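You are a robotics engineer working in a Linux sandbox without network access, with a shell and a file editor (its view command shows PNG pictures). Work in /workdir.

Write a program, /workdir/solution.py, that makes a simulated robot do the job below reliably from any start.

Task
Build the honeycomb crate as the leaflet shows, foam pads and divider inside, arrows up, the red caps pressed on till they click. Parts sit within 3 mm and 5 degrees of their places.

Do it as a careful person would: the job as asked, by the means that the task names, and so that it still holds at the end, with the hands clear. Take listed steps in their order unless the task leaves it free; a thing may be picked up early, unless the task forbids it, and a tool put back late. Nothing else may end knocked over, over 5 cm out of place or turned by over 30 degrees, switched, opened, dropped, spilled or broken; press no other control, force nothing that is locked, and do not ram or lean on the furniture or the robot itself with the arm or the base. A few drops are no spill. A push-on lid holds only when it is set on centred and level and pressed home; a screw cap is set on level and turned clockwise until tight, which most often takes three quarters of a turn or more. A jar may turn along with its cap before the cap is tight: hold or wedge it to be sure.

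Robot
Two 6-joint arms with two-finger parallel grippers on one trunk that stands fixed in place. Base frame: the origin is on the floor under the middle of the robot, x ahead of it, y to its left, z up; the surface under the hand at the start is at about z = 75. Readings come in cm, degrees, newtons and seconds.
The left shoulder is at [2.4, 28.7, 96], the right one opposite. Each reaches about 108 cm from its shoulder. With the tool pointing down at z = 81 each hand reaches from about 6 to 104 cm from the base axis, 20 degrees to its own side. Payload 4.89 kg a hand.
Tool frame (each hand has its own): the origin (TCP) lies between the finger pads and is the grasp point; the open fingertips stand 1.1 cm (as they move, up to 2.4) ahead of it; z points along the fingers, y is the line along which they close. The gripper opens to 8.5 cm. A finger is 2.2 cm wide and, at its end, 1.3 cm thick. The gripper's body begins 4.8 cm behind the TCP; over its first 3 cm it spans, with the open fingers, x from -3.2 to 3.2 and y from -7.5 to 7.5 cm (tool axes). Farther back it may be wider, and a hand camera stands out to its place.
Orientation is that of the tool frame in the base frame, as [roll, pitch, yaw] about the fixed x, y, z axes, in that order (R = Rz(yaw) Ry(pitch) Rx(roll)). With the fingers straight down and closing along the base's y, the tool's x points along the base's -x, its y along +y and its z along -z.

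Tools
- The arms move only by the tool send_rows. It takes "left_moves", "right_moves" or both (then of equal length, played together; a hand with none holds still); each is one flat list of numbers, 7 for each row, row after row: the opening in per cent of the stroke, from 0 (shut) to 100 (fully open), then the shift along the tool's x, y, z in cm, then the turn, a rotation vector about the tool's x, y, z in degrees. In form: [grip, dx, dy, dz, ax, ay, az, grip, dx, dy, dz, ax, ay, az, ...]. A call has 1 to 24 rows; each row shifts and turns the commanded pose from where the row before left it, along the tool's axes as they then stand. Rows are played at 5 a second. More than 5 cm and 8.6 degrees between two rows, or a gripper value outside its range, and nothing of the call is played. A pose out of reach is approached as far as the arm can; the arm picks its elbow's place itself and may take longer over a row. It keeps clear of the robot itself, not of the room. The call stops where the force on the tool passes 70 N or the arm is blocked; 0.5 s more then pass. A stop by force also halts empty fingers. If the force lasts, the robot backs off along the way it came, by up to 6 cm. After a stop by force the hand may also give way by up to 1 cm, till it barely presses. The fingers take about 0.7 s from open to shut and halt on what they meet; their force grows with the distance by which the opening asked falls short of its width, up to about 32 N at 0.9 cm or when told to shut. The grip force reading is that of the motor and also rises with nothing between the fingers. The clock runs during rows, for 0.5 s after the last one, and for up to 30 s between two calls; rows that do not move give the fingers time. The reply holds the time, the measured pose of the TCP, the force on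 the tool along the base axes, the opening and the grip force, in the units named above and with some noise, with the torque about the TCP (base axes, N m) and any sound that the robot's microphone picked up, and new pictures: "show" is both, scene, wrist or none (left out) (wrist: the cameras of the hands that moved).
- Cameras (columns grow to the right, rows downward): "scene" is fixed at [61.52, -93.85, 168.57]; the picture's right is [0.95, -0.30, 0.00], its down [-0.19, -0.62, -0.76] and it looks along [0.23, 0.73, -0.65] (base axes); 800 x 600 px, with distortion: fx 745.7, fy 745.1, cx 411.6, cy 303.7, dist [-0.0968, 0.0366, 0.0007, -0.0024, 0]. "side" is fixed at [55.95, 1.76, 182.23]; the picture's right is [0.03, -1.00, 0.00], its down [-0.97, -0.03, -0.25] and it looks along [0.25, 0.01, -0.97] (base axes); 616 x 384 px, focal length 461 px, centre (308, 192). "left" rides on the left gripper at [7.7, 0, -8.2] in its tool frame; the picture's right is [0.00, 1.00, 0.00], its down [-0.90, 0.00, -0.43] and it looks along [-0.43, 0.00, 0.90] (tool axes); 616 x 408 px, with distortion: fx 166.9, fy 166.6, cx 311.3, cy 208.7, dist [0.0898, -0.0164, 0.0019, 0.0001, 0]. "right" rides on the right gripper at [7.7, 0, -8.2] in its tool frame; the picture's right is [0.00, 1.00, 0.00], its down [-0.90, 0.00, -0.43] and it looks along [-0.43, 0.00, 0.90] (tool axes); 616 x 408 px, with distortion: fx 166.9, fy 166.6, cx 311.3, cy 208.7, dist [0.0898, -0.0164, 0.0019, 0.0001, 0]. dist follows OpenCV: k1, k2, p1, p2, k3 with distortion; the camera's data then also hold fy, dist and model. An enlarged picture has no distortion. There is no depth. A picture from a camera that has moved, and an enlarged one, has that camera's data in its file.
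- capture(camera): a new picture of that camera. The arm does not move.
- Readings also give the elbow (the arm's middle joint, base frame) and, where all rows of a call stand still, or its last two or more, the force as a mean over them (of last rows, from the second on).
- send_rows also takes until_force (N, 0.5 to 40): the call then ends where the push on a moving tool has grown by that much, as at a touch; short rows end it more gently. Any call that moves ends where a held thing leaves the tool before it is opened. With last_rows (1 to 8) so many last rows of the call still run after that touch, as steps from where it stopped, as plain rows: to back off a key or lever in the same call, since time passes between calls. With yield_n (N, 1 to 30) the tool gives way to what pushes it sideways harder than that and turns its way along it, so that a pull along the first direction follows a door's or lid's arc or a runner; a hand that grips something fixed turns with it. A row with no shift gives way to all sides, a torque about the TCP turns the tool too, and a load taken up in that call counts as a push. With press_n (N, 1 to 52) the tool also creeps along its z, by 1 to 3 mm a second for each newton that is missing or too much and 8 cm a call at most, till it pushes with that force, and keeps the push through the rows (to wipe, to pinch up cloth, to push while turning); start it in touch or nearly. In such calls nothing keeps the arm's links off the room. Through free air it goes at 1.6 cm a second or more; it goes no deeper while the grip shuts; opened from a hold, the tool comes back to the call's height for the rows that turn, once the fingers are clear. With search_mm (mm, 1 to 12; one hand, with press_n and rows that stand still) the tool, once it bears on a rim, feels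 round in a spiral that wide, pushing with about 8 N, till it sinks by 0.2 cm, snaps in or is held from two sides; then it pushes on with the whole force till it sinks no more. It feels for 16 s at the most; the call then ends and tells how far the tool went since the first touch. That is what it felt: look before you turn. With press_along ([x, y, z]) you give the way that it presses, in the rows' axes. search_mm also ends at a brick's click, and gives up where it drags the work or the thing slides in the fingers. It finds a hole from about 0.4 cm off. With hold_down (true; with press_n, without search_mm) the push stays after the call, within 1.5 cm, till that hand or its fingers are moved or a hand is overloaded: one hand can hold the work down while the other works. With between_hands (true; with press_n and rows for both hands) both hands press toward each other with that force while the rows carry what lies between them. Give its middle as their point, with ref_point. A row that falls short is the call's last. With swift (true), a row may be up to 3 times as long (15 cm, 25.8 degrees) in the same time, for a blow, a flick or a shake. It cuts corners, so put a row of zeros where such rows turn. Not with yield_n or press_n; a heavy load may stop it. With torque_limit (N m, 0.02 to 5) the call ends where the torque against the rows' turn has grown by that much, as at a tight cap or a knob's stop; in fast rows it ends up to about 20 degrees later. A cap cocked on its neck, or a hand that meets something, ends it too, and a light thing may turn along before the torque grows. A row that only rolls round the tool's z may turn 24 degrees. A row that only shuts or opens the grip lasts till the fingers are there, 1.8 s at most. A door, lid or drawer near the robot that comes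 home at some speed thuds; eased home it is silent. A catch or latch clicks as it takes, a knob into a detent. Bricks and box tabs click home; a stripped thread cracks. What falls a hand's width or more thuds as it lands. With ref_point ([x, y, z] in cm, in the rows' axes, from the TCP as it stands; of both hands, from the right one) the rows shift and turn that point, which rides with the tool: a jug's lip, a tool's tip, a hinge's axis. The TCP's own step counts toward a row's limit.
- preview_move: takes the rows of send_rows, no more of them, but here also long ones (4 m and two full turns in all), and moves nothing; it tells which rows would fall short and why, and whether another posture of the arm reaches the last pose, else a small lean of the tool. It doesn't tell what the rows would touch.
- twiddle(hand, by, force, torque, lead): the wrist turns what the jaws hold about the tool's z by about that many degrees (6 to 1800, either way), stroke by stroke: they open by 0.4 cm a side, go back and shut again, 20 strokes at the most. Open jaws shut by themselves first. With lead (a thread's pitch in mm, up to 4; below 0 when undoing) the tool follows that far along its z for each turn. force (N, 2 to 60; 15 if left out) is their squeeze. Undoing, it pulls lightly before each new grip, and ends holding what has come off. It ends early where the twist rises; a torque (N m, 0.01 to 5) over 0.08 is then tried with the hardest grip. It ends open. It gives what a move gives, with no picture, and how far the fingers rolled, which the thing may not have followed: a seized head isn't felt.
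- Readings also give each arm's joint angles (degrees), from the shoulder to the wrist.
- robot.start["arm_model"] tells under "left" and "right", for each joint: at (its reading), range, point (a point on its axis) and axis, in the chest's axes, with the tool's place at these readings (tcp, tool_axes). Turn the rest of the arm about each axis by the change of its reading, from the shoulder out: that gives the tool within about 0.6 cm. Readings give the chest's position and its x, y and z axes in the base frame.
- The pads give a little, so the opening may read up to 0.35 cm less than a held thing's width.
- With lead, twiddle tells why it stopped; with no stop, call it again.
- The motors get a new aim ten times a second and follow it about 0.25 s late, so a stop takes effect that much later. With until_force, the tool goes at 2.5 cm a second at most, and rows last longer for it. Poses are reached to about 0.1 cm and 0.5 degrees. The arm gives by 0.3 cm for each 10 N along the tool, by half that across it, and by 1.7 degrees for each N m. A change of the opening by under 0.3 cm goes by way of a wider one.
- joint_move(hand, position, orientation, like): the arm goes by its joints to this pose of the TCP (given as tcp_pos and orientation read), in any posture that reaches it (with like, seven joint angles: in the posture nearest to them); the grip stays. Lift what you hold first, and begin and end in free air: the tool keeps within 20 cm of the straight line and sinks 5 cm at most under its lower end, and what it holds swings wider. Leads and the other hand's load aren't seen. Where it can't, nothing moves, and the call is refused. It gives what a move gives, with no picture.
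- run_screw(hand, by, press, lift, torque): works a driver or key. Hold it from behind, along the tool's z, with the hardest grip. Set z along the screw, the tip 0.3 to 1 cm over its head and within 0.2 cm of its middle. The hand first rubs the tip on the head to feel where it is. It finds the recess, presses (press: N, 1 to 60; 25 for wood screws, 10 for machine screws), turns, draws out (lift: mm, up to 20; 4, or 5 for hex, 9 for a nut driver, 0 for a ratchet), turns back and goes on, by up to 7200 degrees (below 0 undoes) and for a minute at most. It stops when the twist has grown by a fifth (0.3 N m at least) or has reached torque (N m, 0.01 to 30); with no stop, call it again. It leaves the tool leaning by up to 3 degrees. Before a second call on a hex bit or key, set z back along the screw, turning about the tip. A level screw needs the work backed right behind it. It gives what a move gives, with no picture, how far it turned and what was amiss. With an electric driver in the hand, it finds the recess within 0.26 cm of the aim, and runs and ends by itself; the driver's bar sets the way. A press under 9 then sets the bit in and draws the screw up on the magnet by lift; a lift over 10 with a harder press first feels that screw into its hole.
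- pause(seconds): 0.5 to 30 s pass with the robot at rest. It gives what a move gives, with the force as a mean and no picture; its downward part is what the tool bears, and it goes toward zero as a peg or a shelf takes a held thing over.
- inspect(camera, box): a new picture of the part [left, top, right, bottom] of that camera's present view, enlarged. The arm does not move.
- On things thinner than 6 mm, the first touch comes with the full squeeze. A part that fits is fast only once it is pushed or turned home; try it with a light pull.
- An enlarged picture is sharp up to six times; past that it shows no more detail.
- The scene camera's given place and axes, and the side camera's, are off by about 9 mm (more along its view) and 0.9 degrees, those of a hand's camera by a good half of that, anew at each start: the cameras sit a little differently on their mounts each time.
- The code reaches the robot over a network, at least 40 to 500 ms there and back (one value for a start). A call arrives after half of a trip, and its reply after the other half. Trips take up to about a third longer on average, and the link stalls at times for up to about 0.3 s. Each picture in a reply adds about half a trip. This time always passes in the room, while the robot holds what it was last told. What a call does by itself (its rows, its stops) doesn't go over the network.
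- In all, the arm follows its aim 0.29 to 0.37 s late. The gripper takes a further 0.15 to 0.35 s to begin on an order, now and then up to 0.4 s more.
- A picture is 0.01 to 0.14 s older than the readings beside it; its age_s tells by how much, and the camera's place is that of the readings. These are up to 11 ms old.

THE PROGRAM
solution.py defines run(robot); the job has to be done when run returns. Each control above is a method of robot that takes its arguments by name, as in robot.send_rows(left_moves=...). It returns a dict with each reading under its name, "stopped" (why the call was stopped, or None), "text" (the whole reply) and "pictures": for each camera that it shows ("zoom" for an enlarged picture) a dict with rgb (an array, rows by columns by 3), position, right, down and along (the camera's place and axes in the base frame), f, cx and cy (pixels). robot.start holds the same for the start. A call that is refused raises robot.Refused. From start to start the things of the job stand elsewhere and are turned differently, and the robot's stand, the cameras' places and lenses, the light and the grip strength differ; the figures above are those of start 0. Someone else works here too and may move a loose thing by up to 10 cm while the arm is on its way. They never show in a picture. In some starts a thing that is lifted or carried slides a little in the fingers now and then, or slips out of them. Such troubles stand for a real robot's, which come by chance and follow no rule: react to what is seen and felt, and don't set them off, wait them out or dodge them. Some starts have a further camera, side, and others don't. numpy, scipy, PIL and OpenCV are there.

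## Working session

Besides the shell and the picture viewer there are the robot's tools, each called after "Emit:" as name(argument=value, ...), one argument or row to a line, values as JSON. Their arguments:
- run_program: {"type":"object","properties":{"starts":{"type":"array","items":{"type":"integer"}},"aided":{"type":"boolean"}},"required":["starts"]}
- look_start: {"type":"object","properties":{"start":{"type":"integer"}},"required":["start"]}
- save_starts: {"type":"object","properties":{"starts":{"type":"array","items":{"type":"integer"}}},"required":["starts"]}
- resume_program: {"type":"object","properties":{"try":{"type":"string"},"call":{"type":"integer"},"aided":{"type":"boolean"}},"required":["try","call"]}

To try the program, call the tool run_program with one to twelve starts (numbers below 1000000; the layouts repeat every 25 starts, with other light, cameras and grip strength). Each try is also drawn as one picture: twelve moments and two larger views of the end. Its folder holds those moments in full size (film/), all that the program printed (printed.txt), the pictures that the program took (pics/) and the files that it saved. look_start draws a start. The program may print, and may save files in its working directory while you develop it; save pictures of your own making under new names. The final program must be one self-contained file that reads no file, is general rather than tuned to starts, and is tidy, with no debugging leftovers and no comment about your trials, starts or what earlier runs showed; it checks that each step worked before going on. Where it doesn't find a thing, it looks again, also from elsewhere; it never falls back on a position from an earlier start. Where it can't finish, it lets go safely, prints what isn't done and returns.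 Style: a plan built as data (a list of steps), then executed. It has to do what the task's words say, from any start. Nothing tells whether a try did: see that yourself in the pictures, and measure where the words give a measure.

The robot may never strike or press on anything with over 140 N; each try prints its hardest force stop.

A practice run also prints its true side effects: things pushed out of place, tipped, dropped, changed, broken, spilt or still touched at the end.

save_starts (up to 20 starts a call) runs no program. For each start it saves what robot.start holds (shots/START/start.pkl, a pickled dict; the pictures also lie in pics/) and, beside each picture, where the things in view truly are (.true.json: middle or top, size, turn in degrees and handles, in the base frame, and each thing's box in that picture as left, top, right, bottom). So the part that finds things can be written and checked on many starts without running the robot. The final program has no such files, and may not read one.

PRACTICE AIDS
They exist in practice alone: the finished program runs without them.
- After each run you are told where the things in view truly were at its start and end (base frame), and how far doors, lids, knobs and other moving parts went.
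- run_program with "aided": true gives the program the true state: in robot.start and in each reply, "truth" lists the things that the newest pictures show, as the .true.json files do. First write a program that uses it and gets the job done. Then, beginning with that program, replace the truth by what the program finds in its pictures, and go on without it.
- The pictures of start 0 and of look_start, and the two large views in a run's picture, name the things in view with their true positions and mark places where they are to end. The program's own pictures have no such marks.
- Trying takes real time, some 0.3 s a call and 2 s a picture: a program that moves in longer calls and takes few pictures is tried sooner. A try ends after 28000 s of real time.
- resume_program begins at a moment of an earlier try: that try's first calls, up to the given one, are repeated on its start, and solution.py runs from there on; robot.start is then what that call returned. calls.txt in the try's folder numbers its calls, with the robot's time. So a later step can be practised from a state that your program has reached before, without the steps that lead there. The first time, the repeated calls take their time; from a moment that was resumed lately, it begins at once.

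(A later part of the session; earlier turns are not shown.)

```bash
cd /workdir; cat src/f_cell.py
```

```text
# ---------------------------------------------------------------- the work cell: ways and looks

BENCH_GUESS = 75.0
TALLEST = 14.0              # no part on the bench stands higher
BENCH_IN_FRONT = 18.5       # from the base to safely past the bench's edge
ROOM_ON_THE_LEFT = 53.0     # from the base to the room's wall
ROOM_ON_THE_RIGHT = 48.0    # from the base to the things of another job
ROOM_BEHIND = 28.0          # from the base to where the leaflets may stand


def around(point, radius, height=0.0):
    """Points that outline a round region."""
    return np.array(barrel((radius, -height / 2), (radius, height / 2), sides=8)) + point


class Passage:
    """The room that one hand has for a move, with or without a load."""

    def __init__(self, hand, obstacles, openings, load=None):
        self.hand, self.obstacles, self.openings, self.load = hand, obstacles, set(openings), load
        self.least_slack = min(-0.4, hand.slack(hand.pose[None])[0] - 0.4)

    def gaps(self, poses):
        """The distance from all obstacles at each pose; far below zero out of reach."""
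        bodies = [self.hand.body(poses, opening) for opening in self.openings]
        if self.load:
            bodies.append(self.load.thing.shape.solids.at(poses @ self.load.hold))
        gaps = np.min([body.gaps(self.obstacles) for body in bodies], axis=0)
        return np.where(self.hand.slack(poses) > self.least_slack, gaps, -99.0)

    def least_gap(self, waypoints):
        legs = [between(a, b, 1.5, 4.0) for a, b in zip(waypoints, waypoints[1:])]
        poses = np.concatenate([waypoints[:1], *legs])
        return self.gaps(poses).min() if self.hand.slack(poses).min() > self.least_slack else -99.0

    def freed(self, pose):
        """The pose lifted till the load is out of its guides."""
        poses = lifted(np.arange(3, 14, 0.5)) @ pose
        return poses[np.argmax(self.gaps(poses) > 0.6)]

    def column(self, pose):
        """Poses above one, drawn back where reach runs out, to which the way is straight."""
        heights = np.arange(0, 30, 1.5)
        poses = lifted(heights) @ pose
        lack = (0.8 - self.hand.slack(poses)).clip(0, 8)
        back = unit((self.hand.shoulder - pose[:3, 3]) * (1, 1, 0))
        poses[:, :3, 3] += np.outer((1.2 * (lack - min(lack[0], 0.5))).clip(0, heights), back)
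        gaps = self.gaps(poses)
        tight = np.clip(gaps[0] - 0.3, -50, 0.2)
        passable = np.cumprod(gaps >= tight).astype(bool)
        for index in np.nonzero(passable & (lack > 0))[0]:
            passable[index] = self.least_gap([pose, poses[index]]) >= tight
        return [(end, gap) for end, gap in zip(poses[passable], gaps[passable]) if gap > 0.4]

    def exits(self, pose):
        """Roomier poses in any direction from a tight one, to which the way is no tighter."""
        steps = RANDOM.uniform((-12, -10, 0, -12, -12, -15), (4, 10, 9, 12, 12, 15), (300, 6))
        poses = shift(*pose[:3, 3]) @ twist(steps) @ shift(*-pose[:3, 3]) @ pose
        gaps, tight = self.gaps(poses), np.clip(self.gaps(pose[None])[0] - 0.1, -50, 0.2)
        ends = [poses[index] for index in np.argsort(-gaps)[:60] if gaps[index] > 0.6]
        return itertools.islice((end for end in ends if self.least_gap([pose, end]) >= tight), 5)

    def crossing(self, a, b):
        """The straight way between two poses, on which the wrist does not wind past its stop."""
        middle = midway(a, b)
        first, half, last = self.hand.rolls(np.array([a, middle, b]))
        return [a, b] if abs(first - last) < 160 else [
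            a, middle @ turn(z=(first + last) / 2 - half), b]

    def detour(self, a, b):
        middle = (a[:3, 3] + b[:3, 3]) / 2 + RANDOM.uniform((-22, -12, -3), (3, 12, 14))
        azimuth = heading(middle - self.hand.shoulder) + RANDOM.uniform(-60, 60)
        return [a, shift(*middle) @ leaning(azimuth, RANDOM.uniform(0, 35)), b]

    def route(self, start, goal):
        """Waypoints, if any, that lead up and over to above the goal: low, short and clear."""
        wanted = 2.2 + (0.12 * self.load.thing.shape.radius if self.load else 0)

        def cost(waypoints, gap):
            points = np.array(waypoints)[:, :3, 3]
            length = np.linalg.norm(np.diff(points, axis=0), axis=1).sum()
            return length + 2 * points[:, 2].mean() + 15 * max(0, wanted - gap)

        pairs = [([a, b], min(gap_a, gap_b)) for (a, gap_a), (b, gap_b)
                 in itertools.product(self.column(start), self.column(goal))]
        pairs.sort(key=lambda pair: cost(*pair))
        best, lowest = [], np.inf
        for ends, gap in pairs:
            if cost(ends, gap) >= lowest:
                break
            waypoints = self.crossing(*ends)
            gap = self.least_gap(waypoints)
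            if gap > 0.4 and cost(ends, gap) < lowest:
                best, lowest = waypoints, cost(ends, gap)
        for index in RANDOM.integers(len(pairs), size=150) if pairs and not best else ():
            waypoints = self.detour(*pairs[index][0])
            gap = self.least_gap(waypoints)
            if gap > 0.4 and cost(waypoints, gap) < lowest:
                best, lowest = waypoints, cost(waypoints, gap)
        return best


class Cell:
    """What is known of the bench, and how the hands get about over it and look at it."""

    def __init__(self, robot):
        self.link = Link(robot)
        self.hands = [Hand(self.link, side) for side in ('left', 'right')]
        self.base, self.things, self.fixtures = None, [], []
        self.bench = BENCH_GUESS

    def other(self, hand):
        return self.hands[hand is self.hands[0]]

    def nearer_hand(self, point):
        return min(self.hands, key=lambda hand: np.linalg.norm(hand.shoulder - point))

    def solids(self, *without):
        things = [thing for thing in [self.base, *self.things] if thing and thing not in without]
        return self.fixtures + [thing.boxes for thing in things
                                if thing.state in ('loose', 'built')]

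    def level(self, point):
        """The height of the highest known thing around a point."""
        corners = Boxes.join(self.solids()).corners().reshape(-1, 3)
        return corners[(np.abs(corners - point)[:, :2] < 14).all(1), 2].max(initial=self.bench)

    def floor_under(self, point):
        depth = Boxes.join(self.solids()).first_hits(point, -UP[None])[0]
        return max(self.bench, point[2] - depth)

    def room(self):
        """The bench, what borders on it, and all space that a part not yet found may take."""
        lost = [thing for thing in self.things if thing.state == 'lost']
        charted = self.fixtures and not lost
        spans = [(self.front, 200, -150, 150, 0, self.bench + (0 if charted else TALLEST))]
        for thing in lost:
            x, y, z = thing.middle
            top = min(z + thing.shape.size[2] / 2, self.bench + 22,
                      self.level(thing.middle) + 2 * thing.shape.radius)
            spans += [(x - 12, x + 12, y - 12, y + 12, 0, top)]
        if self.base:
            y = self.base.pose[1, 3]
            spans += [(-50, 200, y + ROOM_ON_THE_LEFT, 150, 0, 200),
                      (self.front, 200, -150, y - ROOM_ON_THE_RIGHT, 0, self.bench + TALLEST)]
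        return Boxes.spanning(*spans)

    @property
    def front(self):
        return self.base.pose[0, 3] - BENCH_IN_FRONT if self.base else 30.0

    @property
    def leaflets(self):
        foot = shift(self.base.pose[0, 3] + ROOM_BEHIND, self.base.pose[1, 3], self.bench)
        return Boxes.spanning((0, 30, -90, 28, 0, 40)).at(foot @ turn(y=20))

    def passage(self, hand, *openings):
        other = self.other(hand)
        obstacles = [self.room(), other.boxes, *other.burden(other.pose), *self.solids()]
        return Passage(hand, Boxes.join(obstacles), [round(hand.opening, 1), *openings], hand.load)

    def prospect(self, hand, thing, openings, load=None):
        """The room that a hand will have to work on a thing, while the other hand watches."""
        watcher = self.other(hand)
        obstacles = [self.room(), watcher.boxes_at(self.lookout(watcher), WIDE)]
        return Passage(hand, Boxes.join(obstacles + self.solids(thing)), openings, load)

    def over_base(self, point):
        return (np.abs(apply(inv(self.base.pose), point)[:2]) < BASE.size[:2] / 2).all()

    def travel(self, hand, goal, opening=WIDE):
        """Takes the hand to a pose; empty fingers take the opening on the way."""
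        opening = hand.grip if hand.load else opening
        if max(difference(hand.pose, goal)) < 0.7 and hand.grip == opening:
            return
        passage = self.passage(hand, *[] if hand.load else [opening])
        waypoints = passage.route(hand.pose, goal)
        if not waypoints and passage.column(goal):
            end = next((end for end in passage.exits(hand.pose) if passage.route(end, goal)), None)
            if end is not None:
                hand.feel(end, force=10)
                waypoints = passage.route(hand.pose, goal)
        if not waypoints:
            raise Blocked(f'there is no free way for the {hand.side} hand')
        hand.grip = opening
        if hand.move(*waypoints):
            raise Blocked(f'the {hand.side} hand was stopped on its way')
        if difference(waypoints[-1], goal)[0] > 0.1 and hand.feel(goal, force=10):
            hand.feel(shift(z=1.5) @ hand.pose, force=20)

    def park(self, hand):
        self.travel(hand, shift(52, 32 * hand.sign, self.bench + 33) @ leaning(0, 0))

    def park_empty_hands(self):
        """Tries each hand twice, as one may be in the way of the other."""
        for hand in self.hands * 2:
            if not hand.load:
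                with suppress(Blocked):
                    self.park(hand)

    def lookout(self, hand):
        """A pose well back on the hand's own side, with its camera on the crate."""
        crate = apply(self.base.home, (0, 0, WALL_HEIGHT))
        return viewpoint(crate, -45 * hand.sign, 35, 46, above=3)

    def watch(self, hand):
        self.travel(hand, self.lookout(hand))

    def picture(self, hand, points):
        return hand.picture(points, Boxes.join([arm.boxes for arm in self.hands]))

    def look(self, point, radius, count):
        hand = self.nearer_hand(point)
        self.watch(self.other(hand))
        return self.survey(hand, point, radius, count)

    def survey(self, hand, point, radius, count):
        """Views of a region from sides that differ as much as reach and the way of sight allow."""
        near = max(19.0, 1.6 * radius)
        poses = np.array([viewpoint(point, azimuth, tilt, distance)
                          for azimuth in range(-120, 121, 20) for tilt in (0, 12, 24, 36, 46)
                          for distance in (near, near + 6, near + 13)])
        room = self.passage(hand, WIDE).gaps(poses), hand.body(poses, WIDE).gaps(self.leaflets)
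        poses = poses[np.min([*room, hand.slack(poses)], axis=0) > 2.5]
        eyes = (poses @ CAMERA)[:, :3, 3]
        rays = unit(eyes - point)
        spots = around(point + UP, radius / 2)[::2]
        solids = Boxes.join([self.other(hand).boxes, *self.solids()])
        merit = np.array([(solids.first_hits(eye, spots - eye) > 1).mean() for eye in eyes])
        merit += rays[:, 2] - 0.012 * np.linalg.norm(eyes - point, axis=1)
        merit += RANDOM.uniform(0, 0.05, len(eyes))
        novelty, views = np.full(len(eyes), 0.55), []
        region = around(point, radius, min(radius, 12))
        for _ in range(min(count + 3, len(poses))):
            best = np.argmax(merit + novelty)
            novelty = np.minimum(novelty, np.linalg.norm(rays - rays[best], axis=1))
            merit[best] = -9
            try:
                self.travel(hand, poses[best])
            except Trouble:
                continue
            views.append(self.picture(hand, region))
            if len(views) == count:
                break
        if len(views) < 2:
            views += [self.picture(arm, region) for arm in self.hands]
        return views


# ---------------------------------------------------------------- finding the parts

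STATIONS = [(10, 30), (17, 3), (-2, -28), (13, -27), (22, 30), (0, 22), (6, -20), (5, -38)]


def resting(shape, centre, extent, floor, step):
    """Poses of a shape that stands on the floor, on a grid around the centre."""
    xs, ys = (np.arange(-half, half + step, step) for half in extent)
    count = 1 if shape is CAP else round(6.3 * shape.radius / shape.turns / step / 1.3)
    count = 12 if shape is POST else count
    yaws = np.arange(count) * 360 / shape.turns / count
    x, y, yaw = (grid.ravel() for grid in np.meshgrid(xs + centre[0], ys + centre[1], yaws))
    return twist(np.c_[x, y, 0 * x + floor, 0 * x, 0 * x, yaw]).astype(np.float32)


class Finder(Cell):
    """Finds the base and the parts, at the start and whenever one has gone astray."""

    def glimpse_base(self):
        """The hand whose camera first sees the base, and roughly where that is."""
        for ahead, aside, hand in itertools.product((72, 55), (8, 30), self.hands):
            spot = np.array([ahead, aside * hand.sign, self.bench])
            self.travel(hand, viewpoint(spot, 0, 12, 40))
            matcher = Matcher(BASE, [self.picture(hand, np.zeros((0, 3)))])
            seeds = resting(BASE, spot, (25, 40), self.bench + DECK_HEIGHT, 1.5)
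            fits = matcher.discover(matcher.shortlist(seeds, 0.7, 500), (2, 2, 2, 0, 0, 8), 4)
            if fits and fits[0].sure:
                return hand, fits[0].pose @ turn(z=180 * (fits[0].pose[1, 0] < 0))
            self.park(hand)
        raise Trouble('the base is not to be seen')

    def calibrate_on(self, hand, base):
        stations = [(0, 25, 24, 20, 0), (-75, 28, 24, 20, 9), (-95, 0, 24, 20, -9),
                    (-30, -12, 27, 20, 0), (0, 3, 22, 30, 12), (75, 0, 24, 20, 0),
                    (60, 18, 25, 20, -8), (-45, 35, 50, -5, 0)]
        deck = apply(base, block(-14, 14, -10.7, 10.7, -1, 1))
        views = []
        for azimuth, tilt, distance, above, aside in stations:
            pose = viewpoint(base[:3, 3], azimuth * hand.sign, tilt, distance, above)
            with suppress(Trouble):
                self.travel(hand, pose @ shift(y=aside * hand.sign))
                views.append(self.picture(hand, deck))
        self.park(hand)
        if len(views) < 5:
            raise Trouble(f'the {hand.side} hand cannot get a good look at the base')
        return calibrate(hand.camera, views, base)

    def find_base(self):
        """Finds the base, and calibrates both cameras on it till they agree."""
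        for hand in self.hands:
            self.park(hand)
        for _ in range(3):
            hand, rough = self.glimpse_base()
            first = self.calibrate_on(hand, rough)
            second = self.calibrate_on(self.other(hand), first.pose)
            apart, _ = difference(first.pose, second.pose)
            if min(first.edges, second.edges) > 0.7 and apart < 0.3:
                pose = midway(first.pose, second.pose)
                self.base, self.bench = Thing(BASE, pose, pose, 'built'), pose[2, 3] - DECK_HEIGHT
                return
        raise Trouble('the two cameras do not agree on where the base is')

    def vacant(self, shape, poses, overlap=0.4):
        """At which of the poses the shape leaves room for the known parts, lean as these may."""
        known = [(thing.shape.core if thing.state == 'built' else thing.shape.foot).at(thing.pose)
                 for thing in [self.base, *self.things] if thing.state in ('loose', 'built')]
        return shape.core.at(poses).gaps(Boxes.join(known), far=0.0) > -overlap

    def spot(self, shape, views, centre):
        """Yields fits of parts of a shape, not yet known, that stand upright around the centre."""
        held_up = shape in STANDING
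        step = {LID: 1.5, PAD: 1.2, POST: 0.9}.get(shape, 0.7)
        spread = (step * 1.3, step * 1.3, 0, 0, 0, {CAP: 0, POST: 25}.get(shape, 8))
        seeds = resting(shape, centre, (17, 15), self.bench + held_up * HOLDER_HEIGHT, step)
        seeds = Matcher(shape, views, self.solids()).shortlist(seeds, step / 2, 4000)
        while len(seeds):
            matcher = Matcher(shape, views, self.solids())
            seeds = matcher.shortlist(seeds[self.vacant(shape, seeds)], step / 2, 4000)
            fits = [fit for fit in matcher.discover(seeds, spread, 4)
                    if fit.good and self.vacant(shape, fit.pose)[0]]
            if not fits:
                return
            yield fits[0]

    def stations(self):
        """Points to look at, which together cover the bench on both sides of the base."""
        return [self.base.pose[:3, 3] + (x, y, 2 - DECK_HEIGHT) for x, y in STATIONS]

    def could_rest(self, fit):
        """Whether a part would stay as the fit has it: lying on the bench, or touching another."""
        shape = fit.shape
        points = apply(fit.pose, shape.vertices)
        floor = min(points[:, 2].min(), self.bench + HOLDER_HEIGHT)
        feet = points[points[:, 2] < max(floor, self.bench) + 0.4] - apply(fit.pose, shape.middle)
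        lies = ((feet @ spun(8)[:, :3, 0].T).max(0, initial=-1) > 0).all()
        return lies or shape.solids.at(fit.pose).gaps(Boxes.join(self.solids()))[0] < 0.3

    def credit(self, fit):
        return fit.merit() - 0.2 * fit.count * (not self.could_rest(fit))

    def laid_flat(self, shape, pose):
        """The pose tipped onto the nearest of the part's sides, on whatever is below it."""
        middle, axis = apply(pose, shape.middle), pose[:3, np.abs(pose[2, :3]).argmax()]
        tipping = unit(np.cross(axis, UP * axis[2])) * math.degrees(math.acos(min(1, abs(axis[2]))))
        pose = shift(*middle) @ turn(*tipping) @ shift(*-middle) @ pose
        return shift(z=self.floor_under(middle) - apply(pose, shape.vertices)[:, 2].min()) @ pose

    def scrutinise(self, fit):
        """The fit again, from closer views of its own."""
        shape = fit.shape
        views = self.look(apply(fit.pose, shape.middle), shape.radius + 3, 3)
        matcher = Matcher(shape, views, self.solids())
        swing = min(30, 50 / shape.radius)
        free = matcher.fit(fit.pose, (0.8, 0.8, 0.8, swing, swing, swing), tries=3000)
        flat = matcher.fit(self.laid_flat(shape, free.pose), (1.2, 1.2, 0, 0, 0, swing))
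        level = matcher.fit(fit.pose, (0.8, 0.8, 0, 0, 0, swing / 2))
        doubts = (flat, 0), (level, 0.05 * (tilt_of(fit.pose) > 0.1)), (free, 0.05)
        fit, _ = max(doubts, key=lambda pair: self.credit(pair[0]) - pair[1] * pair[0].count)
        return matcher.right_way(max([fit, *matcher.look_alikes(fit.pose)], key=Fit.merit))

    def find_parts(self, needed):
        """Looks over the bench till all the needed parts are found."""
        def missing(shape):
            return needed.count(shape) - sum(thing.shape is shape for thing in self.things)

        for point in self.stations() * 2:
            if not any(map(missing, needed)):
                break
            views = self.look(point, 18, 4)
            for shape in (LID, PAD, CAP, POST, LONG_WALL, DIVIDER, SHORT_WALL):
                if shape is SHORT_WALL and missing(LONG_WALL) + missing(DIVIDER):
                    continue
                for fit in itertools.islice(self.spot(shape, views, point), missing(shape)):
                    if fit.likely and (not fit.sure or fit.pose[2, 2] < 0):
                        fit = self.scrutinise(fit)
                    if not (fit.sure and self.vacant(shape, fit.pose)[0]):
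                        break
                    self.things.append(Thing(shape, fit.pose, shape.upright(fit.pose)))
        lacking = sorted({shape.name for shape in needed if missing(shape)})
        if lacking:
            raise Trouble(f'not found on the bench: {", ".join(lacking)}')
        self.add_fixtures()

    def add_fixtures(self):
        """Notes the holder and the rack, which lie under the posts and the boards."""
        for thing in self.things:
            if thing.shape is POST:
                spans = (-3, 3, -3, 3, -HOLDER_HEIGHT, 0), (-0.5, 0.5, -0.5, 0.5, 0, PEG_HEIGHT)
            elif thing.shape in BOARDS:
                spans = [(-11, 11, -2, 2, -HOLDER_HEIGHT, 0)]
                spans += [(-9, 9, 0.7 * side, 1.2 * side, 0, RACK_HEIGHT) for side in (1, -1)]
            else:
                continue
            self.fixtures.append(Boxes.spanning(*spans).at(thing.home))

    def strewn(self, shape, centre, count):
        """Random poses in which a part may have come down on what stands around the centre."""
        cells = np.mgrid[-80:80, -80:80].reshape(2, -1).T * 0.5
        eye = np.r_[centre[:2], 1e4]
        rays = np.c_[cells, np.full(len(cells), self.bench - eye[2])]
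        depth = Boxes.join(self.solids()).first_hits(eye, rays).clip(max=1)
        relief = (eye[2] + depth * rays[:, 2]).reshape(160, 160).astype(np.float32)
        sides = twist([[0, 0, 0, x, y, 0] for x, y in
                       ((0, 0), (0, 0), (180, 0), (90, 0), (-90, 0), (0, 90), (0, -90))])
        points = np.r_[shape.points[:50], shape.coats[0][1][:24]] - shape.middle
        size, batches = 10000, []
        for _ in range(count // size):
            tilt = unit(RANDOM.normal(size=(size, 2))) * 60 * RANDOM.uniform(size=(size, 1)) ** 2
            spot = RANDOM.uniform(-1, 1, (size, 6)) * (17, 17, 0, 0, 0, 180)
            poses = twist(spot) @ twist(np.pad(tilt, ((0, 0), (3, 1))))
            poses = (poses @ RANDOM.choice(sides, size)).astype(np.float32)
            x, y, z = Matcher.turned(poses, points) + poses[:, :3, 3].T[..., None]
            lifts = np.sort(relief[(2 * x + 80).astype(int), (2 * y + 80).astype(int)] - z)
            poses[:, 2, 3] = lifts[np.arange(size), -RANDOM.choice((1, 2, 6), size)]
            batches.append(shift(*centre[:2]) @ poses @ shift(*-shape.middle))
        return np.concatenate(batches).astype(np.float32)

    def stray_edges(self, shape, views, centre):
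        """Frames along straight edges that the views agree on and that no known thing has."""
        ends = np.concatenate([one.cross(two, shape.colour)
                               for one, two in itertools.permutations(views, 2)])
        spans = ends[:, 1] - ends[:, 0]
        lengths = np.linalg.norm(spans, axis=1)
        usable = (3 < lengths) & (lengths < 2 * shape.radius) & (ends[..., 2] > self.bench).all(1)
        usable &= (np.abs(ends - centre) < 22).all((1, 2))
        frames = framed(ends[usable].mean(1), unit(spans[usable]))
        probes = Boxes.spanning((0,) * 6).at(frames)
        frames = frames[probes.gaps(Boxes.join(self.solids()), far=1.0) > 0.3]
        stick = (-1.8, 1.8, -0.01, 0.01, -0.01, 0.01)
        matcher = Matcher(Shape('edge', shape.colour, [block(*stick)], [stick], 0.3), views,
                          self.solids())
        return frames[np.argsort(-matcher.edge_share(frames, 0.05, ...))[:100]]

    def trace(self, thing, views, centre):
        """The fit of a lost part that lies in any way around the centre; or None."""
        shape = thing.shape
        matcher = Matcher(shape, views, self.solids())
        spread = (1, 1, 1, *[min(30, 70 / shape.radius)] * 3)
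        hints = [thing.pose, thing.home]
        if thing.place is not None:
            hints.append(self.base.pose @ thing.place)
        fits = [matcher.fit(hint, spread) for hint in hints]
        if not any(fit.sure and self.could_rest(fit) and self.vacant(shape, fit.pose)[0]
                   for fit in fits):
            for seeds in (self.strewn(shape, centre, 300000),
                          shape.laid_along(self.stray_edges(shape, views, centre), 3000)):
                seeds = matcher.shortlist(seeds, 0.5, 5000)
                seeds = matcher.breed(seeds, lambda poses: self.vacant(shape, poses, 0.7))
                fits += matcher.discover(seeds, spread, 5)
            fits += itertools.islice(self.spot(shape, views, centre), 1)
        fits = [fit for fit in fits if fit.good and self.vacant(shape, fit.pose)[0]]
        return max(fits, key=self.credit, default=None)

    def audit(self, views):
        """Notes which of the loose parts in view have been knocked askew, or knocked away."""
        for thing in self.things:
            if thing.state != 'loose' or thing.shape is CAP:
                continue
            matcher = Matcher(thing.shape, views, self.solids(thing))
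            fit = matcher.judge(thing.pose)
            standing = thing.shape in STANDING and tilt_of(thing.pose) < 20
            if standing and fit.count > 100 and not fit.sure:
                spread = (2, 0.3, 0.2, 16, 1, 2)
                spread = (0.3, 0.3, 0.3, 20, 20, 10) if thing.shape is POST else spread
                askew = matcher.fit(thing.pose, spread, thing.pose, 3000)
                if askew.edges > 0.45 and askew.beats(fit, 0.12):
                    fit, thing.pose = askew, askew.pose
            if fit.count > 150 and fit.edges < 0.55:
                thing.state = 'lost'

    def relocate(self, thing):
        """Looks for a part that has been moved or dropped, first where it was last."""
        shape, last = thing.shape, thing.middle
        last[2] = self.floor_under(last + 40 * UP) + 2
        stations = sorted(self.stations(), key=lambda point: np.linalg.norm(point - last))
        for point in [last, last, *stations[:5]]:
            views = self.look(point, 16, 4)
            self.audit(views)
            fit = self.trace(thing, views, point)
            fit = fit and fit.likely and self.scrutinise(fit)
            if fit and fit.sure and self.vacant(shape, fit.pose)[0]:
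                thing.pose = shape.upright(fit.pose) if shape in (PAD, DIVIDER) else fit.pose
                thing.state = 'loose'
                return self.audit(views)
        raise Trouble(f'the {shape.name} is not to be found', 4)
```

```bash
cd /workdir; cat src/h_handler.py src/d_hands.py
```

```text
# ---------------------------------------------------------------- handling one part

HANDOVERS = 4               # at most, to get a better hold of a part
ACROSS = np.array([(0, 0), (0, 0.28), (0, -0.28)])  # offsets at which a part feels for its guides
AROUND = np.r_[ACROSS, 0.14 * np.array(SIGNS) * (1.73, 1)]
SLANTS = twist([[0, 0, 0, x, y, 0] for x in range(-36, 37, 12) for y in range(-30, 31, 15)])
POKING = (spun(4)[:, None] @ leaning(0, 0) @ SLANTS).reshape(-1, 4, 4)  # attitudes of shut fingers
TIPS = np.array([apply(tool, block(-1.1, 1.1, -0.72, 0.72, 1.4, 2.4)) for tool in POKING])


class Handler(Finder):
    """Takes parts, sets them down, presses and shoves them, and looks at the outcome."""

    def __init__(self, robot):
        super().__init__(robot)
        self.troubles, self.moves = 0, 0    # in the present step of the plan

    @property
    def chance(self):
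        """How freely to choose: the longer a step takes, the more other ways are tried."""
        return 0.3 * self.troubles + 0.2 * max(0, self.moves - 3)

    def views_of(self, hand, shape, *poses):
        """The part as the working hand sees it, and with the crate as the other hand does."""
        points = np.concatenate([apply(pose, shape.vertices) for pose in poses])
        points = np.r_[points + 1.5, points - 1.5]
        crate = apply(self.base.pose, BASE.vertices)
        return [self.picture(hand, points), self.picture(self.other(hand), np.r_[points, crate])]

    def confirm(self, hand, thing):
        """Looks once more at a part from just above it, in case it has been moved."""
        view = self.picture(hand, around(thing.middle, thing.shape.radius + 2))
        matcher = Matcher(thing.shape, [view], self.solids(thing))
        spin = np.array([0, 0, 0, 0, 0, thing.shape is not CAP or abs(thing.pose[2, 2]) < 0.9])
        near = matcher.fit(thing.pose, (0.4, 0.4, 0, 0, 0, 0) + 2 * spin, tries=500)
        if near.count < 30:     # it is hidden behind others
            return
        rivals = matcher.look_alikes(near.pose)
        if thing.shape not in STANDING:
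            rivals.append(matcher.fit(thing.pose, (3, 3, 0, 0, 0, 0) + 12 * spin))
        seen = near.likely if thing.shape in STANDING else near.good
        if not seen or max(rivals, key=Fit.merit).beats(near, 0.15):
            thing.state = 'lost'
            raise Trouble(f'the {thing.shape.name} is not where it was')
        thing.pose = near.pose

    def grab(self, hand, thing, grips, aim, tool, clear):
        """Moves in from the clear pose and shuts the fingers; tells whether they hold the part."""
        hand.settle(clear)
        if not hand.feel(shift(*0.3 * unit((clear - aim)[:3, 3])) @ aim):
            hand.settle(aim)
        arrived = hand.pose
        if difference(arrived, aim)[0] < 0.35:
            hand.set_grip(0)
            lying, held = (apply(at, thing.shape.vertices) for at in (thing.pose, aim @ inv(tool)))
            rise = (lying - held)[held[:, 2].argmin()]
            if rise[2] > 1:     # a part that is pried up turns about its far edge
                hand.feel(shift(*rise) @ hand.pose, force=15)
        if abs(hand.opening - grips.width) > 0.45:
            hand.set_grip(grips.opening)
            hand.feel(shift(*(clear - aim)[:3, 3]) @ hand.pose)
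            return False
        hold = shift(*(inv(arrived) @ aim)[:3, 3] * (1, 0, 1)) @ inv(tool)
        hand.load = Load(thing, hold, hand.opening, grips.release)
        thing.state, thing.pushes, thing.fast = 'held', 0, False
        return True

    def pick(self, grasp):
        hand, thing = grasp.hand, grasp.thing
        self.watch(self.other(hand))
        self.travel(hand, hovering(thing.pose @ grasp.approach, thing), grasp.grips.opening)
        self.confirm(hand, thing)
        aim = thing.pose @ grasp.approach
        if not self.grab(hand, thing, grasp.grips, aim, grasp.tool, hovering(aim, thing)):
            thing.state = 'lost'
            raise Trouble(f'the fingers did not get hold of the {thing.shape.name}')
        self.lift(hand)

    def hand_over(self, giver, target):
        """Passes the load to the other hand; returns the hand that then holds it."""
        taker, load, thing = self.other(giver), giver.load, giver.load.thing
        self.park(taker)
        pose, grips, tool = best_meeting(self, giver, target, self.chance)
        self.travel(giver, pose)
        middle, radius = apply(giver.pose @ load.hold, thing.shape.middle), thing.shape.radius + 2
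        views = self.survey(taker, middle, radius, 2)
        if not self.measure_hold(giver, views + [self.picture(giver, around(middle, radius, 12))]):
            return giver
        thing.pose = giver.pose @ load.hold
        aim = thing.pose @ tool
        clear = aim @ shift(z=-STANDOFF)
        room = Passage(taker, giver.boxes_at(giver.pose, load.release), [grips.opening])
        if room.least_gap([clear, aim]) < 0.2:
            return giver
        self.travel(taker, clear, grips.opening)
        there = difference(taker.pose, clear)[0] < 1
        if not (there and self.grab(taker, thing, grips, aim, tool, clear)):
            return giver
        giver.load = None
        giver.set_grip(load.release)
        giver.feel(giver.pose @ shift(z=-STANDOFF), force=10)
        self.watch(giver)
        return taker

    def lift(self, hand):
        """Draws the load up till it is clear of everything."""
        if hand.feel(self.passage(hand).freed(hand.pose), force=20):
            raise Trouble(f'the {hand.load.thing.shape.name} is caught')

    def measure_hold(self, hand, views):
        """Finds how the load sits in the fingers, where it may have slid."""
        load, tool = hand.load, hand.pose
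        shape = load.thing.shape
        matcher = Matcher(shape, views, self.solids())
        swing = {PAD: (12, 4, 1.5), CAP: (0, 0, 0)}.get(shape, (2, 4, 1.5))
        fit = matcher.fit(tool @ load.hold, (0.6, 0.2, 0.6, *swing), tool)
        slid = matcher.fit(tool @ load.hold, (2.5, 0.3, 2.5, swing[0], 25, 2), tool, 5000)
        if shape is not CAP:
            fit = max(fit, slid, key=Fit.merit)
        elif np.greater(difference(fit.pose, slid.pose), (0.5, 9)).any() and slid.beats(fit, 0.08):
            fit = slid
        rival = max([fit, *matcher.look_alikes(fit.pose)], key=Fit.merit)
        fit = rival if rival.beats(fit, 0.06) else fit
        fit = fit if shape is CAP else matcher.right_way(fit, 0.3)
        if fit.good:
            seen = inv(tool) @ fit.pose
            doubtful = shape is POST and np.less(difference(load.hold, seen), (0.7, 3)).all()
            load.hold = midway(load.hold, seen) if doubtful else seen
        return fit.good

    def follow_base(self, views):
        """The base has some play in its jig, and takes along what is built on it."""
        fit = Matcher(BASE, views, self.solids(self.base)).fit(
            self.base.pose, (0.2, 0.2, 0, 0, 0, 0.6), tries=300)
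        change = fit.pose @ inv(self.base.pose) if fit.good else np.eye(4)
        for thing in [self.base, *self.things]:
            if thing.state == 'built':
                thing.pose = change @ thing.pose
        return change

    def lowest(self, hand, goal):
        """How near to its goal the hand has room to bring the load, and to let go of it."""
        heights = np.arange(0, WALL_HEIGHT + 1, 0.05)
        passage = self.prospect(hand, hand.load.thing, (hand.load.width, hand.load.release))
        room = passage.gaps(lifted(heights) @ goal @ inv(hand.load.hold))
        return heights[np.argmax(np.r_[room[:-1] > 0.15, True])]

    def lower(self, hand, goal, entry, floor):
        """Feels the load into its guides and down toward its goal; tells whether it went in."""
        shape, hold = hand.load.thing.shape, hand.load.hold
        frame = shift(*goal[:3, 3]) @ turn(z=heading(goal[:3, 1]) - 90)
        offset, misses, clicks = np.zeros(2), 0, self.link.clicks

        def tool(height, along=0.0, lean=0.0):
            there = frame @ shift(along + offset[0], offset[1], height) @ turn(y=lean)
            return there @ inv(frame) @ goal @ inv(hold)

        def height():
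            return (hand.pose @ hold)[2, 3] - goal[2, 3]

        def dip(upper, lower):
            hand.feel(tool(*upper))
            hand.settle(tool(*upper), hold[:3, 3])
            hand.feel(tool(*lower))
            tipping = shape not in (POST, CAP) and hand.force[2] > 2.5
            return not entry or height() < lower[0] + 0.35 and not tipping

        stages = [([max(entry, floor) + 0.4], [max(entry - 0.9, floor, 0.3)])]
        if entry == WALL_HEIGHT:    # one end, then the other, then past the end of the divider
            lean = math.degrees(0.9 / shape.size[0])
            way = max((1, -1), key=lambda way: hand.slack(tool(entry, 0, way * lean)[None])[0])
            stages = [((entry + 0.85, -0.35 * way, way * lean), (entry, -0.35 * way, way * lean)),
                      ((entry, 0.25 * way, way * lean), (entry - 0.6, 0.25 * way)),
                      ([DIVIDER.size[2] + 0.5], [DIVIDER.size[2] - 0.7])]
        for stage in stages:
            trials = offset + (AROUND if shape in (POST, CAP, LID) else ACROSS)
            for offset in trials:
                if dip(*stage) or self.link.clicks > clicks:
                    break
                misses += 1
            else:
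                return False
        if misses and shape in BOARDS:  # an end that was caught may have turned it in the fingers
            self.measure_hold(hand, self.views_of(hand, shape, hand.pose @ hold))
            if difference(hold, hand.load.hold)[1] > 3:
                return False
        if floor > 0.3:
            hand.settle(tool(floor), hold[:3, 3])
            return True
        force = 4 if not entry else 18 if shape is CAP else 8
        for level in [*np.arange(height() - 0.7, 0.6, -3), -0.4]:
            if hand.feel(tool(level), force=force):
                break
        return height() < 0.5 or entry in (0, WALL_HEIGHT) or self.link.clicks > clicks

    def let_go(self, hand):
        load, hand.load = hand.load, None
        load.thing.pose, load.thing.state = hand.pose @ load.hold, 'loose'
        hand.set_grip(load.release)
        hand.feel(hovering(hand.pose, load.thing), force=10)

    def ready(self, hand, target):
        """The hand and the goal for a load, which changes hands till its hold allows a goal."""
        shape = hand.load.thing.shape
        for attempt in range(1 + HANDOVERS * (shape in STANDING)):
            hand = self.hand_over(hand, target) if attempt else hand
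            for goal in target.poses:
                above = shift(z=target.entry + APPROACH) @ goal @ inv(hand.load.hold)
                if hand.slack(above[None])[0] > -0.3 and self.lowest(hand, goal) <= target.highest:
                    self.watch(self.other(hand))
                    return hand, goal
        raise Trouble(f'the {shape.name} cannot be set down as it is held')

    def deliver(self, hand, goal, entry):
        """Brings the load to a goal on the base, in the rack or on the bench, and lets go."""
        thing, clicks = hand.load.thing, self.link.clicks
        on_base = goal[2, 3] > self.base.pose[2, 3] - 1 and self.over_base(goal[:3, 3])
        for attempt in range(4):
            target = Target(thing.shape.alike(goal), entry)
            hand, goal = self.ready(hand, target)
            hold = hand.load.hold
            self.travel(hand, shift(z=entry + APPROACH) @ goal @ inv(hold))
            views = self.views_of(hand, thing.shape, hand.pose @ hold)
            if on_base:
                goal = self.follow_base(views) @ goal
            seen = self.measure_hold(hand, views) or attempt > 0
            floor = self.lowest(hand, goal)
            if not seen or difference(hold, hand.load.hold)[1] > 6 or floor > target.highest:
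                continue
            if self.lower(hand, goal, entry, floor):
                self.let_go(hand)
                thing.fast = self.link.clicks > clicks
                return self.examine(hand, thing, goal)
            self.lift(hand)
        raise Trouble(f'the {thing.shape.name} cannot be set down where it is to go')

    def assess(self, thing, views, goal):
        """Finds where near its goal a part has come to rest."""
        shape = thing.shape
        matcher = Matcher(shape, views, self.solids(thing))
        spin = 4 * (shape is not CAP or abs(goal[2, 2]) < 0.9)
        seated = matcher.fit(goal, (0.6, 0.6, 0, 0, 0, spin), tries=500)
        fit = max((matcher.fit(pose, (0.6, 0.6, 0.8, 4, 4, spin)) for pose in (goal, thing.pose)),
                  key=Fit.merit)
        proud = fit.beats(seated, 0.1) and not (thing.fast or shape.sits(fit.pose, goal))
        return fit if proud else seated

    def examine(self, hand, thing, goal):
        fit = self.assess(thing, self.views_of(hand, thing.shape, thing.pose, goal), goal)
        if fit.edges < (0.55 if thing.shape is CAP else 0.63) or fit.colour < 0.3:
            thing.state = 'lost'
            raise Trouble(f'the {thing.shape.name} is not where it was left')
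        thing.pose = fit.pose

    def point_at(self, thing, tools, way, costs=0.0):
        """Takes the shut fingers of the better placed hand to one of the poses, to go on by a way.

        Returns that hand, or nothing if neither has room.
        """
        thing.pushes += 1
        choices, shares = [], np.linspace(0, 1, 1 + math.ceil(np.linalg.norm(way) / 2.5))
        for hand in self.hands:
            total = costs + RANDOM.uniform(0, self.chance, len(tools))
            for share in shares:
                stops = Stops(self, hand, thing, shift(*share * way) @ tools, [0])
                stops.check(np.nonzero(np.isfinite(total))[0])
                total += stops.costs / len(shares)
            choices.append((total.min(), hand, tools[total.argmin()]))
        cost, hand, start = min(choices, key=lambda choice: choice[0])
        if cost == np.inf:
            return None
        self.watch(self.other(hand))
        self.travel(hand, hovering(start, thing), 0)
        if not hand.feel(start):
            hand.settle(start)
        return hand

    def back_off(self, hand, thing, way):
        """Takes the fingers from a part that they have pushed in the given direction."""
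        hand.feel(shift(*-0.6 * unit(way)) @ hand.pose, force=20)
        hand.feel(raised(hovering(hand.pose, thing), 1), force=10)

    def press(self, thing, goal):
        """Pushes a part home, and feels how far down it is then."""
        top, home = (apply(pose, (0, 0, thing.shape.size[2])) for pose in (thing.pose, goal))
        tools = shift(*top + 0.6 * UP) @ spun(24) @ leaning(0, 0) @ shift(z=-fingertip(0))
        clicks = self.link.clicks
        hand = self.point_at(thing, tools, np.zeros(3))
        if hand:
            hand.feel(shift(z=home[2] - top[2] - 1.8) @ hand.pose, force=25)
            height = hand.pose[2, 3] - fingertip(0) - home[2]
            thing.fast = self.link.clicks > clicks or abs(height) < 0.3
            self.back_off(hand, thing, -UP)
            self.examine(hand, thing, goal)

    def shove(self, thing, way, aside=0.0):
        """Slides a part by a level vector, pushing so far aside of its middle; returns the hand."""
        frame = shift(*thing.middle) @ turn(z=heading(way))
        outline = apply(inv(frame) @ thing.pose, thing.shape.vertices)
        near = outline[np.abs(outline[:, 1] - aside) < np.abs(outline[:, 1] - aside).min() + 3]
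        face = near[near[:, 0] < near[:, 0].min() + 0.6]
        tools = POKING.copy()
        tools[:, :3, 3] = np.c_[face[:, 0].min() - 0.6 - TIPS[..., 0].max(1),
                                aside - TIPS[..., 1].mean(1), -TIPS[..., 2].min(1)]
        top, stroke = face[:, 2].max(), way + 0.6 * unit(way)
        levels = np.linspace(max(outline[:, 2].min() + 0.35, top - 1.65), top - 0.15, 4)
        costs = levels[:, None] + 2 * POKING[:, 0, 2].clip(max=0) ** 2
        hand = self.point_at(thing, (frame @ lifted(levels)[:, None] @ tools).reshape(-1, 4, 4),
                             stroke, costs.ravel())
        if hand:
            hand.feel(shift(*stroke) @ hand.pose, force=8)
            thing.pose = shift(*way) @ thing.pose
            self.back_off(hand, thing, way)
        return hand

    def drag(self, thing, spots, way, costs):
        """Presses on a part at one of the spots and draws it along a level way, if it can."""
        tools = shift(z=0.6) @ turn(z=heading(way)) @ POKING
        tips = tools[:, :3, :3] @ np.array(block(-1.1, 1.1, -0.72, 0.72, 2.4, 2.4)).T
        low = tips[:, 2:] < tips[:, 2:].min(2, keepdims=True) + 0.05
        tools[:, :3, 3] -= (tips * low).sum(2) / low.sum(2)
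        tools = (twist(np.pad(spots, ((0, 0), (0, 3))))[:, None] @ tools).reshape(-1, 4, 4)
        apart = gripper_boxes(0).at(tools).gaps(thing.boxes, far=0.5) > 0.1
        costs = np.where(apart, np.repeat(costs, len(POKING)), np.inf)
        hand = self.point_at(thing, tools, way, costs)
        if hand:
            if hand.feel(shift(z=-1.8) @ hand.pose, force=3):
                hand.move(shift(*way) @ hand.pose, step=0.5, until_force=12, press_n=4,
                          press_along=(-hand.pose[2, :3]).tolist())
            thing.pose = shift(*way) @ thing.pose
            self.back_off(hand, thing, -UP)
        return hand

# ---------------------------------------------------------------- the hands

WIDE = 8.5                  # the gripper's full opening
ROWS = 24                   # at most, in one call
NARROWEST = 22.0            # an enlarged picture takes in at least this much of the scene


@dataclass(eq=False)
class Thing:
    shape: Shape
    pose: np.ndarray        # where it is, or was last known to be
    home: np.ndarray        # where it was at the start
    state: str = 'loose'    # loose, held, lost or built
    place: np.ndarray = None    # on the base, once it has been chosen for one
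    pushes: int = 0         # how often it has been pressed or shoved since it was set down
    fast: bool = False      # it has clicked, or has been felt to be home

    @property
    def boxes(self):
        return self.shape.solids.at(self.pose)

    @property
    def middle(self):
        return apply(self.pose, self.shape.middle)


@dataclass
class Load:
    """A thing in the fingers, and its pose in the tool's frame."""
    thing: Thing
    hold: np.ndarray
    width: float            # between the fingers
    release: float          # their opening as they let go


class Link:
    """The line to the robot: keeps the last readings and what was heard."""

    def __init__(self, robot):
        self.robot, self.readings, self.clicks = robot, robot.start, 0

    def play(self, side, rows, **guards):
        moves = {f'{side}_moves': [float(value) for row in rows for value in row]}
        self.readings = self.robot.send_rows(**moves, **guards)
        sounds = [line for line in self.readings['text'].splitlines() if line.startswith('heard')]
        self.clicks += any(word in line for line in sounds for word in ('snap', 'click'))
        return self.readings['stopped']


class Hand:
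    """One arm: what it can reach, the room that it takes, and its moves."""

    def __init__(self, link, side):
        self.link, self.side, self.sign = link, side, 1 if side == 'left' else -1
        self.camera, self.lens, self.load = Camera(), link.readings['pictures'][side], None
        self.camera.adapt(self.lens['rgb'])
        self.aim, self.grip = self.pose, min(self.opening, WIDE)
        model = link.readings['arm_model'][side]
        points, axes = np.array(model['point']), unit(np.array(model['axis']))
        self.shoulder = points[0] + link.readings['chest position']
        self.upper_arm = np.linalg.norm(np.cross(points[3] - points[1], axes[1]))
        self.forearm = np.linalg.norm(np.cross(points[4] - points[3], axes[1]))
        self.offset = (points[5] - points[0]) @ axes[1]
        self.wrist = abs((points[6] - points[5]) @ axes[5])
        self.length = abs((model['tcp'] - points[5]) @ axes[6])

    @property
    def pose(self):
        pose = shift(*self.link.readings[f'{self.side}_tcp_pos'])
        angles = self.link.readings[f'{self.side}_orientation']
        pose[:3, :3] = Rotation.from_euler('xyz', angles, degrees=True).as_matrix()
        return pose

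    @property
    def opening(self):
        return self.link.readings[f'{self.side}_width']

    @property
    def force(self):
        return np.array(self.link.readings[f'{self.side}_ft_force'])

    def knuckles(self, poses):
        """The frames where the first two wrist axes cross: x along the second, y the first."""
        wrist = poses[:, :3, 3] - self.length * poses[:, :3, 2]
        x, y, _ = (wrist - self.shoulder).T
        bearing = np.arctan2(y, x) - np.arcsin(self.offset / np.maximum(np.hypot(x, y), 20))
        across = np.c_[-np.sin(bearing), np.cos(bearing), 0 * x]
        out = unit(np.cross(poses[:, :3, 2], across))
        frames = np.tile(np.eye(4), (len(poses), 1, 1))
        frames[:, :3] = np.stack([out, across, np.cross(out, across), wrist - self.wrist * out], 2)
        return frames

    def rolls(self, poses):
        out = self.knuckles(poses)[:, :3, 0]
        return np.degrees(np.arctan2((poses[:, :3, 1] * out).sum(1),
                                     -(poses[:, :3, 0] * out).sum(1)))

    def forearms(self, knuckles):
        """The frames at the forearm's end, with x toward the elbow, and how far the arm spans."""
        across = knuckles[:, :3, 1]
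        joint = knuckles[:, :3, 3] - self.offset * across
        span = np.linalg.norm(joint - self.shoulder, axis=1, keepdims=True)
        back = (self.shoulder - joint) / span
        cosine = ((span ** 2 + self.forearm ** 2 - self.upper_arm ** 2)
                  / (2 * span * self.forearm)).clip(-1, 1)
        to_elbow = cosine * back + np.sqrt(1 - cosine ** 2) * np.cross(across, back)
        frames = knuckles.copy()
        frames[:, :3] = np.stack([to_elbow, across, np.cross(to_elbow, across), joint], 2)
        return frames, span[:, 0]

    def slack(self, poses):
        """How much reach is left at each pose; negative where the arm cannot take it."""
        knuckles = self.knuckles(poses)
        forearms, span = self.forearms(knuckles)
        along, _, across = np.einsum('nij,ni->jn', forearms[:, :3, :3], knuckles[:, :3, 0])
        unfolded = np.abs(np.degrees(np.arctan2(across, along)) - 13.5)
        sideways = np.abs((poses[:, :3, 2] * knuckles[:, :3, 1]).sum(1))
        return np.min([self.upper_arm + self.forearm - 0.5 - span, span - 25,
                       0.3 * (unfolded - 16), 20 * (0.87 - sideways),
                       0.3 * (169 - np.abs(self.rolls(poses)))], axis=0)

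    def body(self, poses, opening):
        """The boxes of the gripper, the wrist, the forearm and the elbow at each pose."""
        knuckles = self.knuckles(poses)
        housings = Boxes.spanning((-6, 10, -4, 4, -4, 4), (-4, 4, 0, 19 * self.sign, -4, 4))
        forearm = Boxes.spanning((0, self.forearm + 5, -5, 5, -5, 5),
                                 (self.forearm - 7, self.forearm + 7, 0, -21 * self.sign, -7, 7))
        return Boxes.join([gripper_boxes(opening).at(poses), housings.at(knuckles),
                           forearm.at(self.forearms(knuckles)[0])])

    def boxes_at(self, pose, opening):
        body = self.body(pose[None], opening)
        return Boxes(body.frames[0], body.half)

    @property
    def boxes(self):
        return self.boxes_at(self.pose, self.opening)

    def burden(self, pose):
        """The boxes of the load, if there is one, with the tool at the pose."""
        return [self.load.thing.shape.solids.at(pose @ self.load.hold)] if self.load else []

    def play(self, poses, **guards):
        """Goes through the poses; tells whether it fell short. Notices a load that is lost."""
        grip = min(100, 100 * self.grip / WIDE)
        rows = [[grip, *change[:3, 3], *rotation_vector(change)]
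                for change in inv([self.aim, *poses[:-1]]) @ poses]
        stopped = self.link.play(self.side, rows, **guards)
        short = bool(stopped) or np.greater(difference(self.pose, poses[-1]), (1.2, 2.5)).any()
        self.aim = self.pose if short else poses[-1].copy()
        if self.load and (self.opening < 0.6 * self.load.width or 'left the' in (stopped or '')):
            thing = self.load.thing
            thing.state, thing.pose, self.load = 'lost', self.pose @ self.load.hold, None
            raise Trouble(f'the {thing.shape.name} slipped out of the fingers')
        return short

    def move(self, *waypoints, step=3.0, **guards):
        """Goes straight from waypoint to waypoint; tells whether the move was cut short."""
        self.aim[:3, 3] = self.pose[:3, 3]
        poses = [self.aim]
        for waypoint in waypoints:
            poses += [*between(poses[-1], waypoint, step, 7.0), waypoint]
        poses = poses[1:-1] if guards else poses[1:] + poses[-1:]
        return any(self.play(poses[first:first + ROWS], **guards)
                   for first in range(0, len(poses), ROWS))

    def feel(self, *waypoints, force=6):
        """A slow move that ends at a touch; tells whether it did."""
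        return self.move(*waypoints, step=0.5, until_force=force)

    def settle(self, goal, point=(0, 0, 0)):
        """Creeps on till the given point of the tool is where the goal puts it."""
        for _ in range(5):
            error = apply(goal, point) - apply(self.pose, point)
            if (np.abs(error) < (0.07, 0.07, 0.12)).all():
                break
            nudged = goal.copy()
            nudged[:3, 3] = self.pose[:3, 3] + error
            if self.feel(nudged):
                break

    def set_grip(self, opening):
        self.grip = opening
        self.play([self.aim])

    def picture(self, points, body):
        """An enlarged view of the points, or of all that the camera sees if there are none."""
        size = np.array(self.lens['rgb'].shape[1::-1])
        low, high = np.zeros(2), size
        local = apply(inv(self.pose @ CAMERA @ twist(self.camera.error)), points)
        local = local[local[:, 2] > 1]
        if len(local):
            slopes = (local[:, :2] / local[:, 2:]).clip(-2, 2)
            squared = (slopes ** 2).sum(1, keepdims=True).clip(max=4)
            k1, k2 = self.lens['dist'][:2]
            pixels = slopes * (1 + k1 * squared + k2 * squared ** 2) * self.lens['f']
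            pixels += self.lens['cx'], self.lens['cy']
            least = size / size[0] * NARROWEST * self.lens['f'] / local[:, 2].mean()
            span = np.minimum(np.maximum(np.ptp(pixels, axis=0) + 12, least), size)
            low = ((pixels.min(0) + pixels.max(0) - span) / 2).clip(0, size - span)
            high = low + span
        reply = self.link.robot.inspect(camera=self.side, box=[int(v) for v in (*low, *high)])
        return View(reply['pictures']['zoom'], self.camera, self.pose, body)
```

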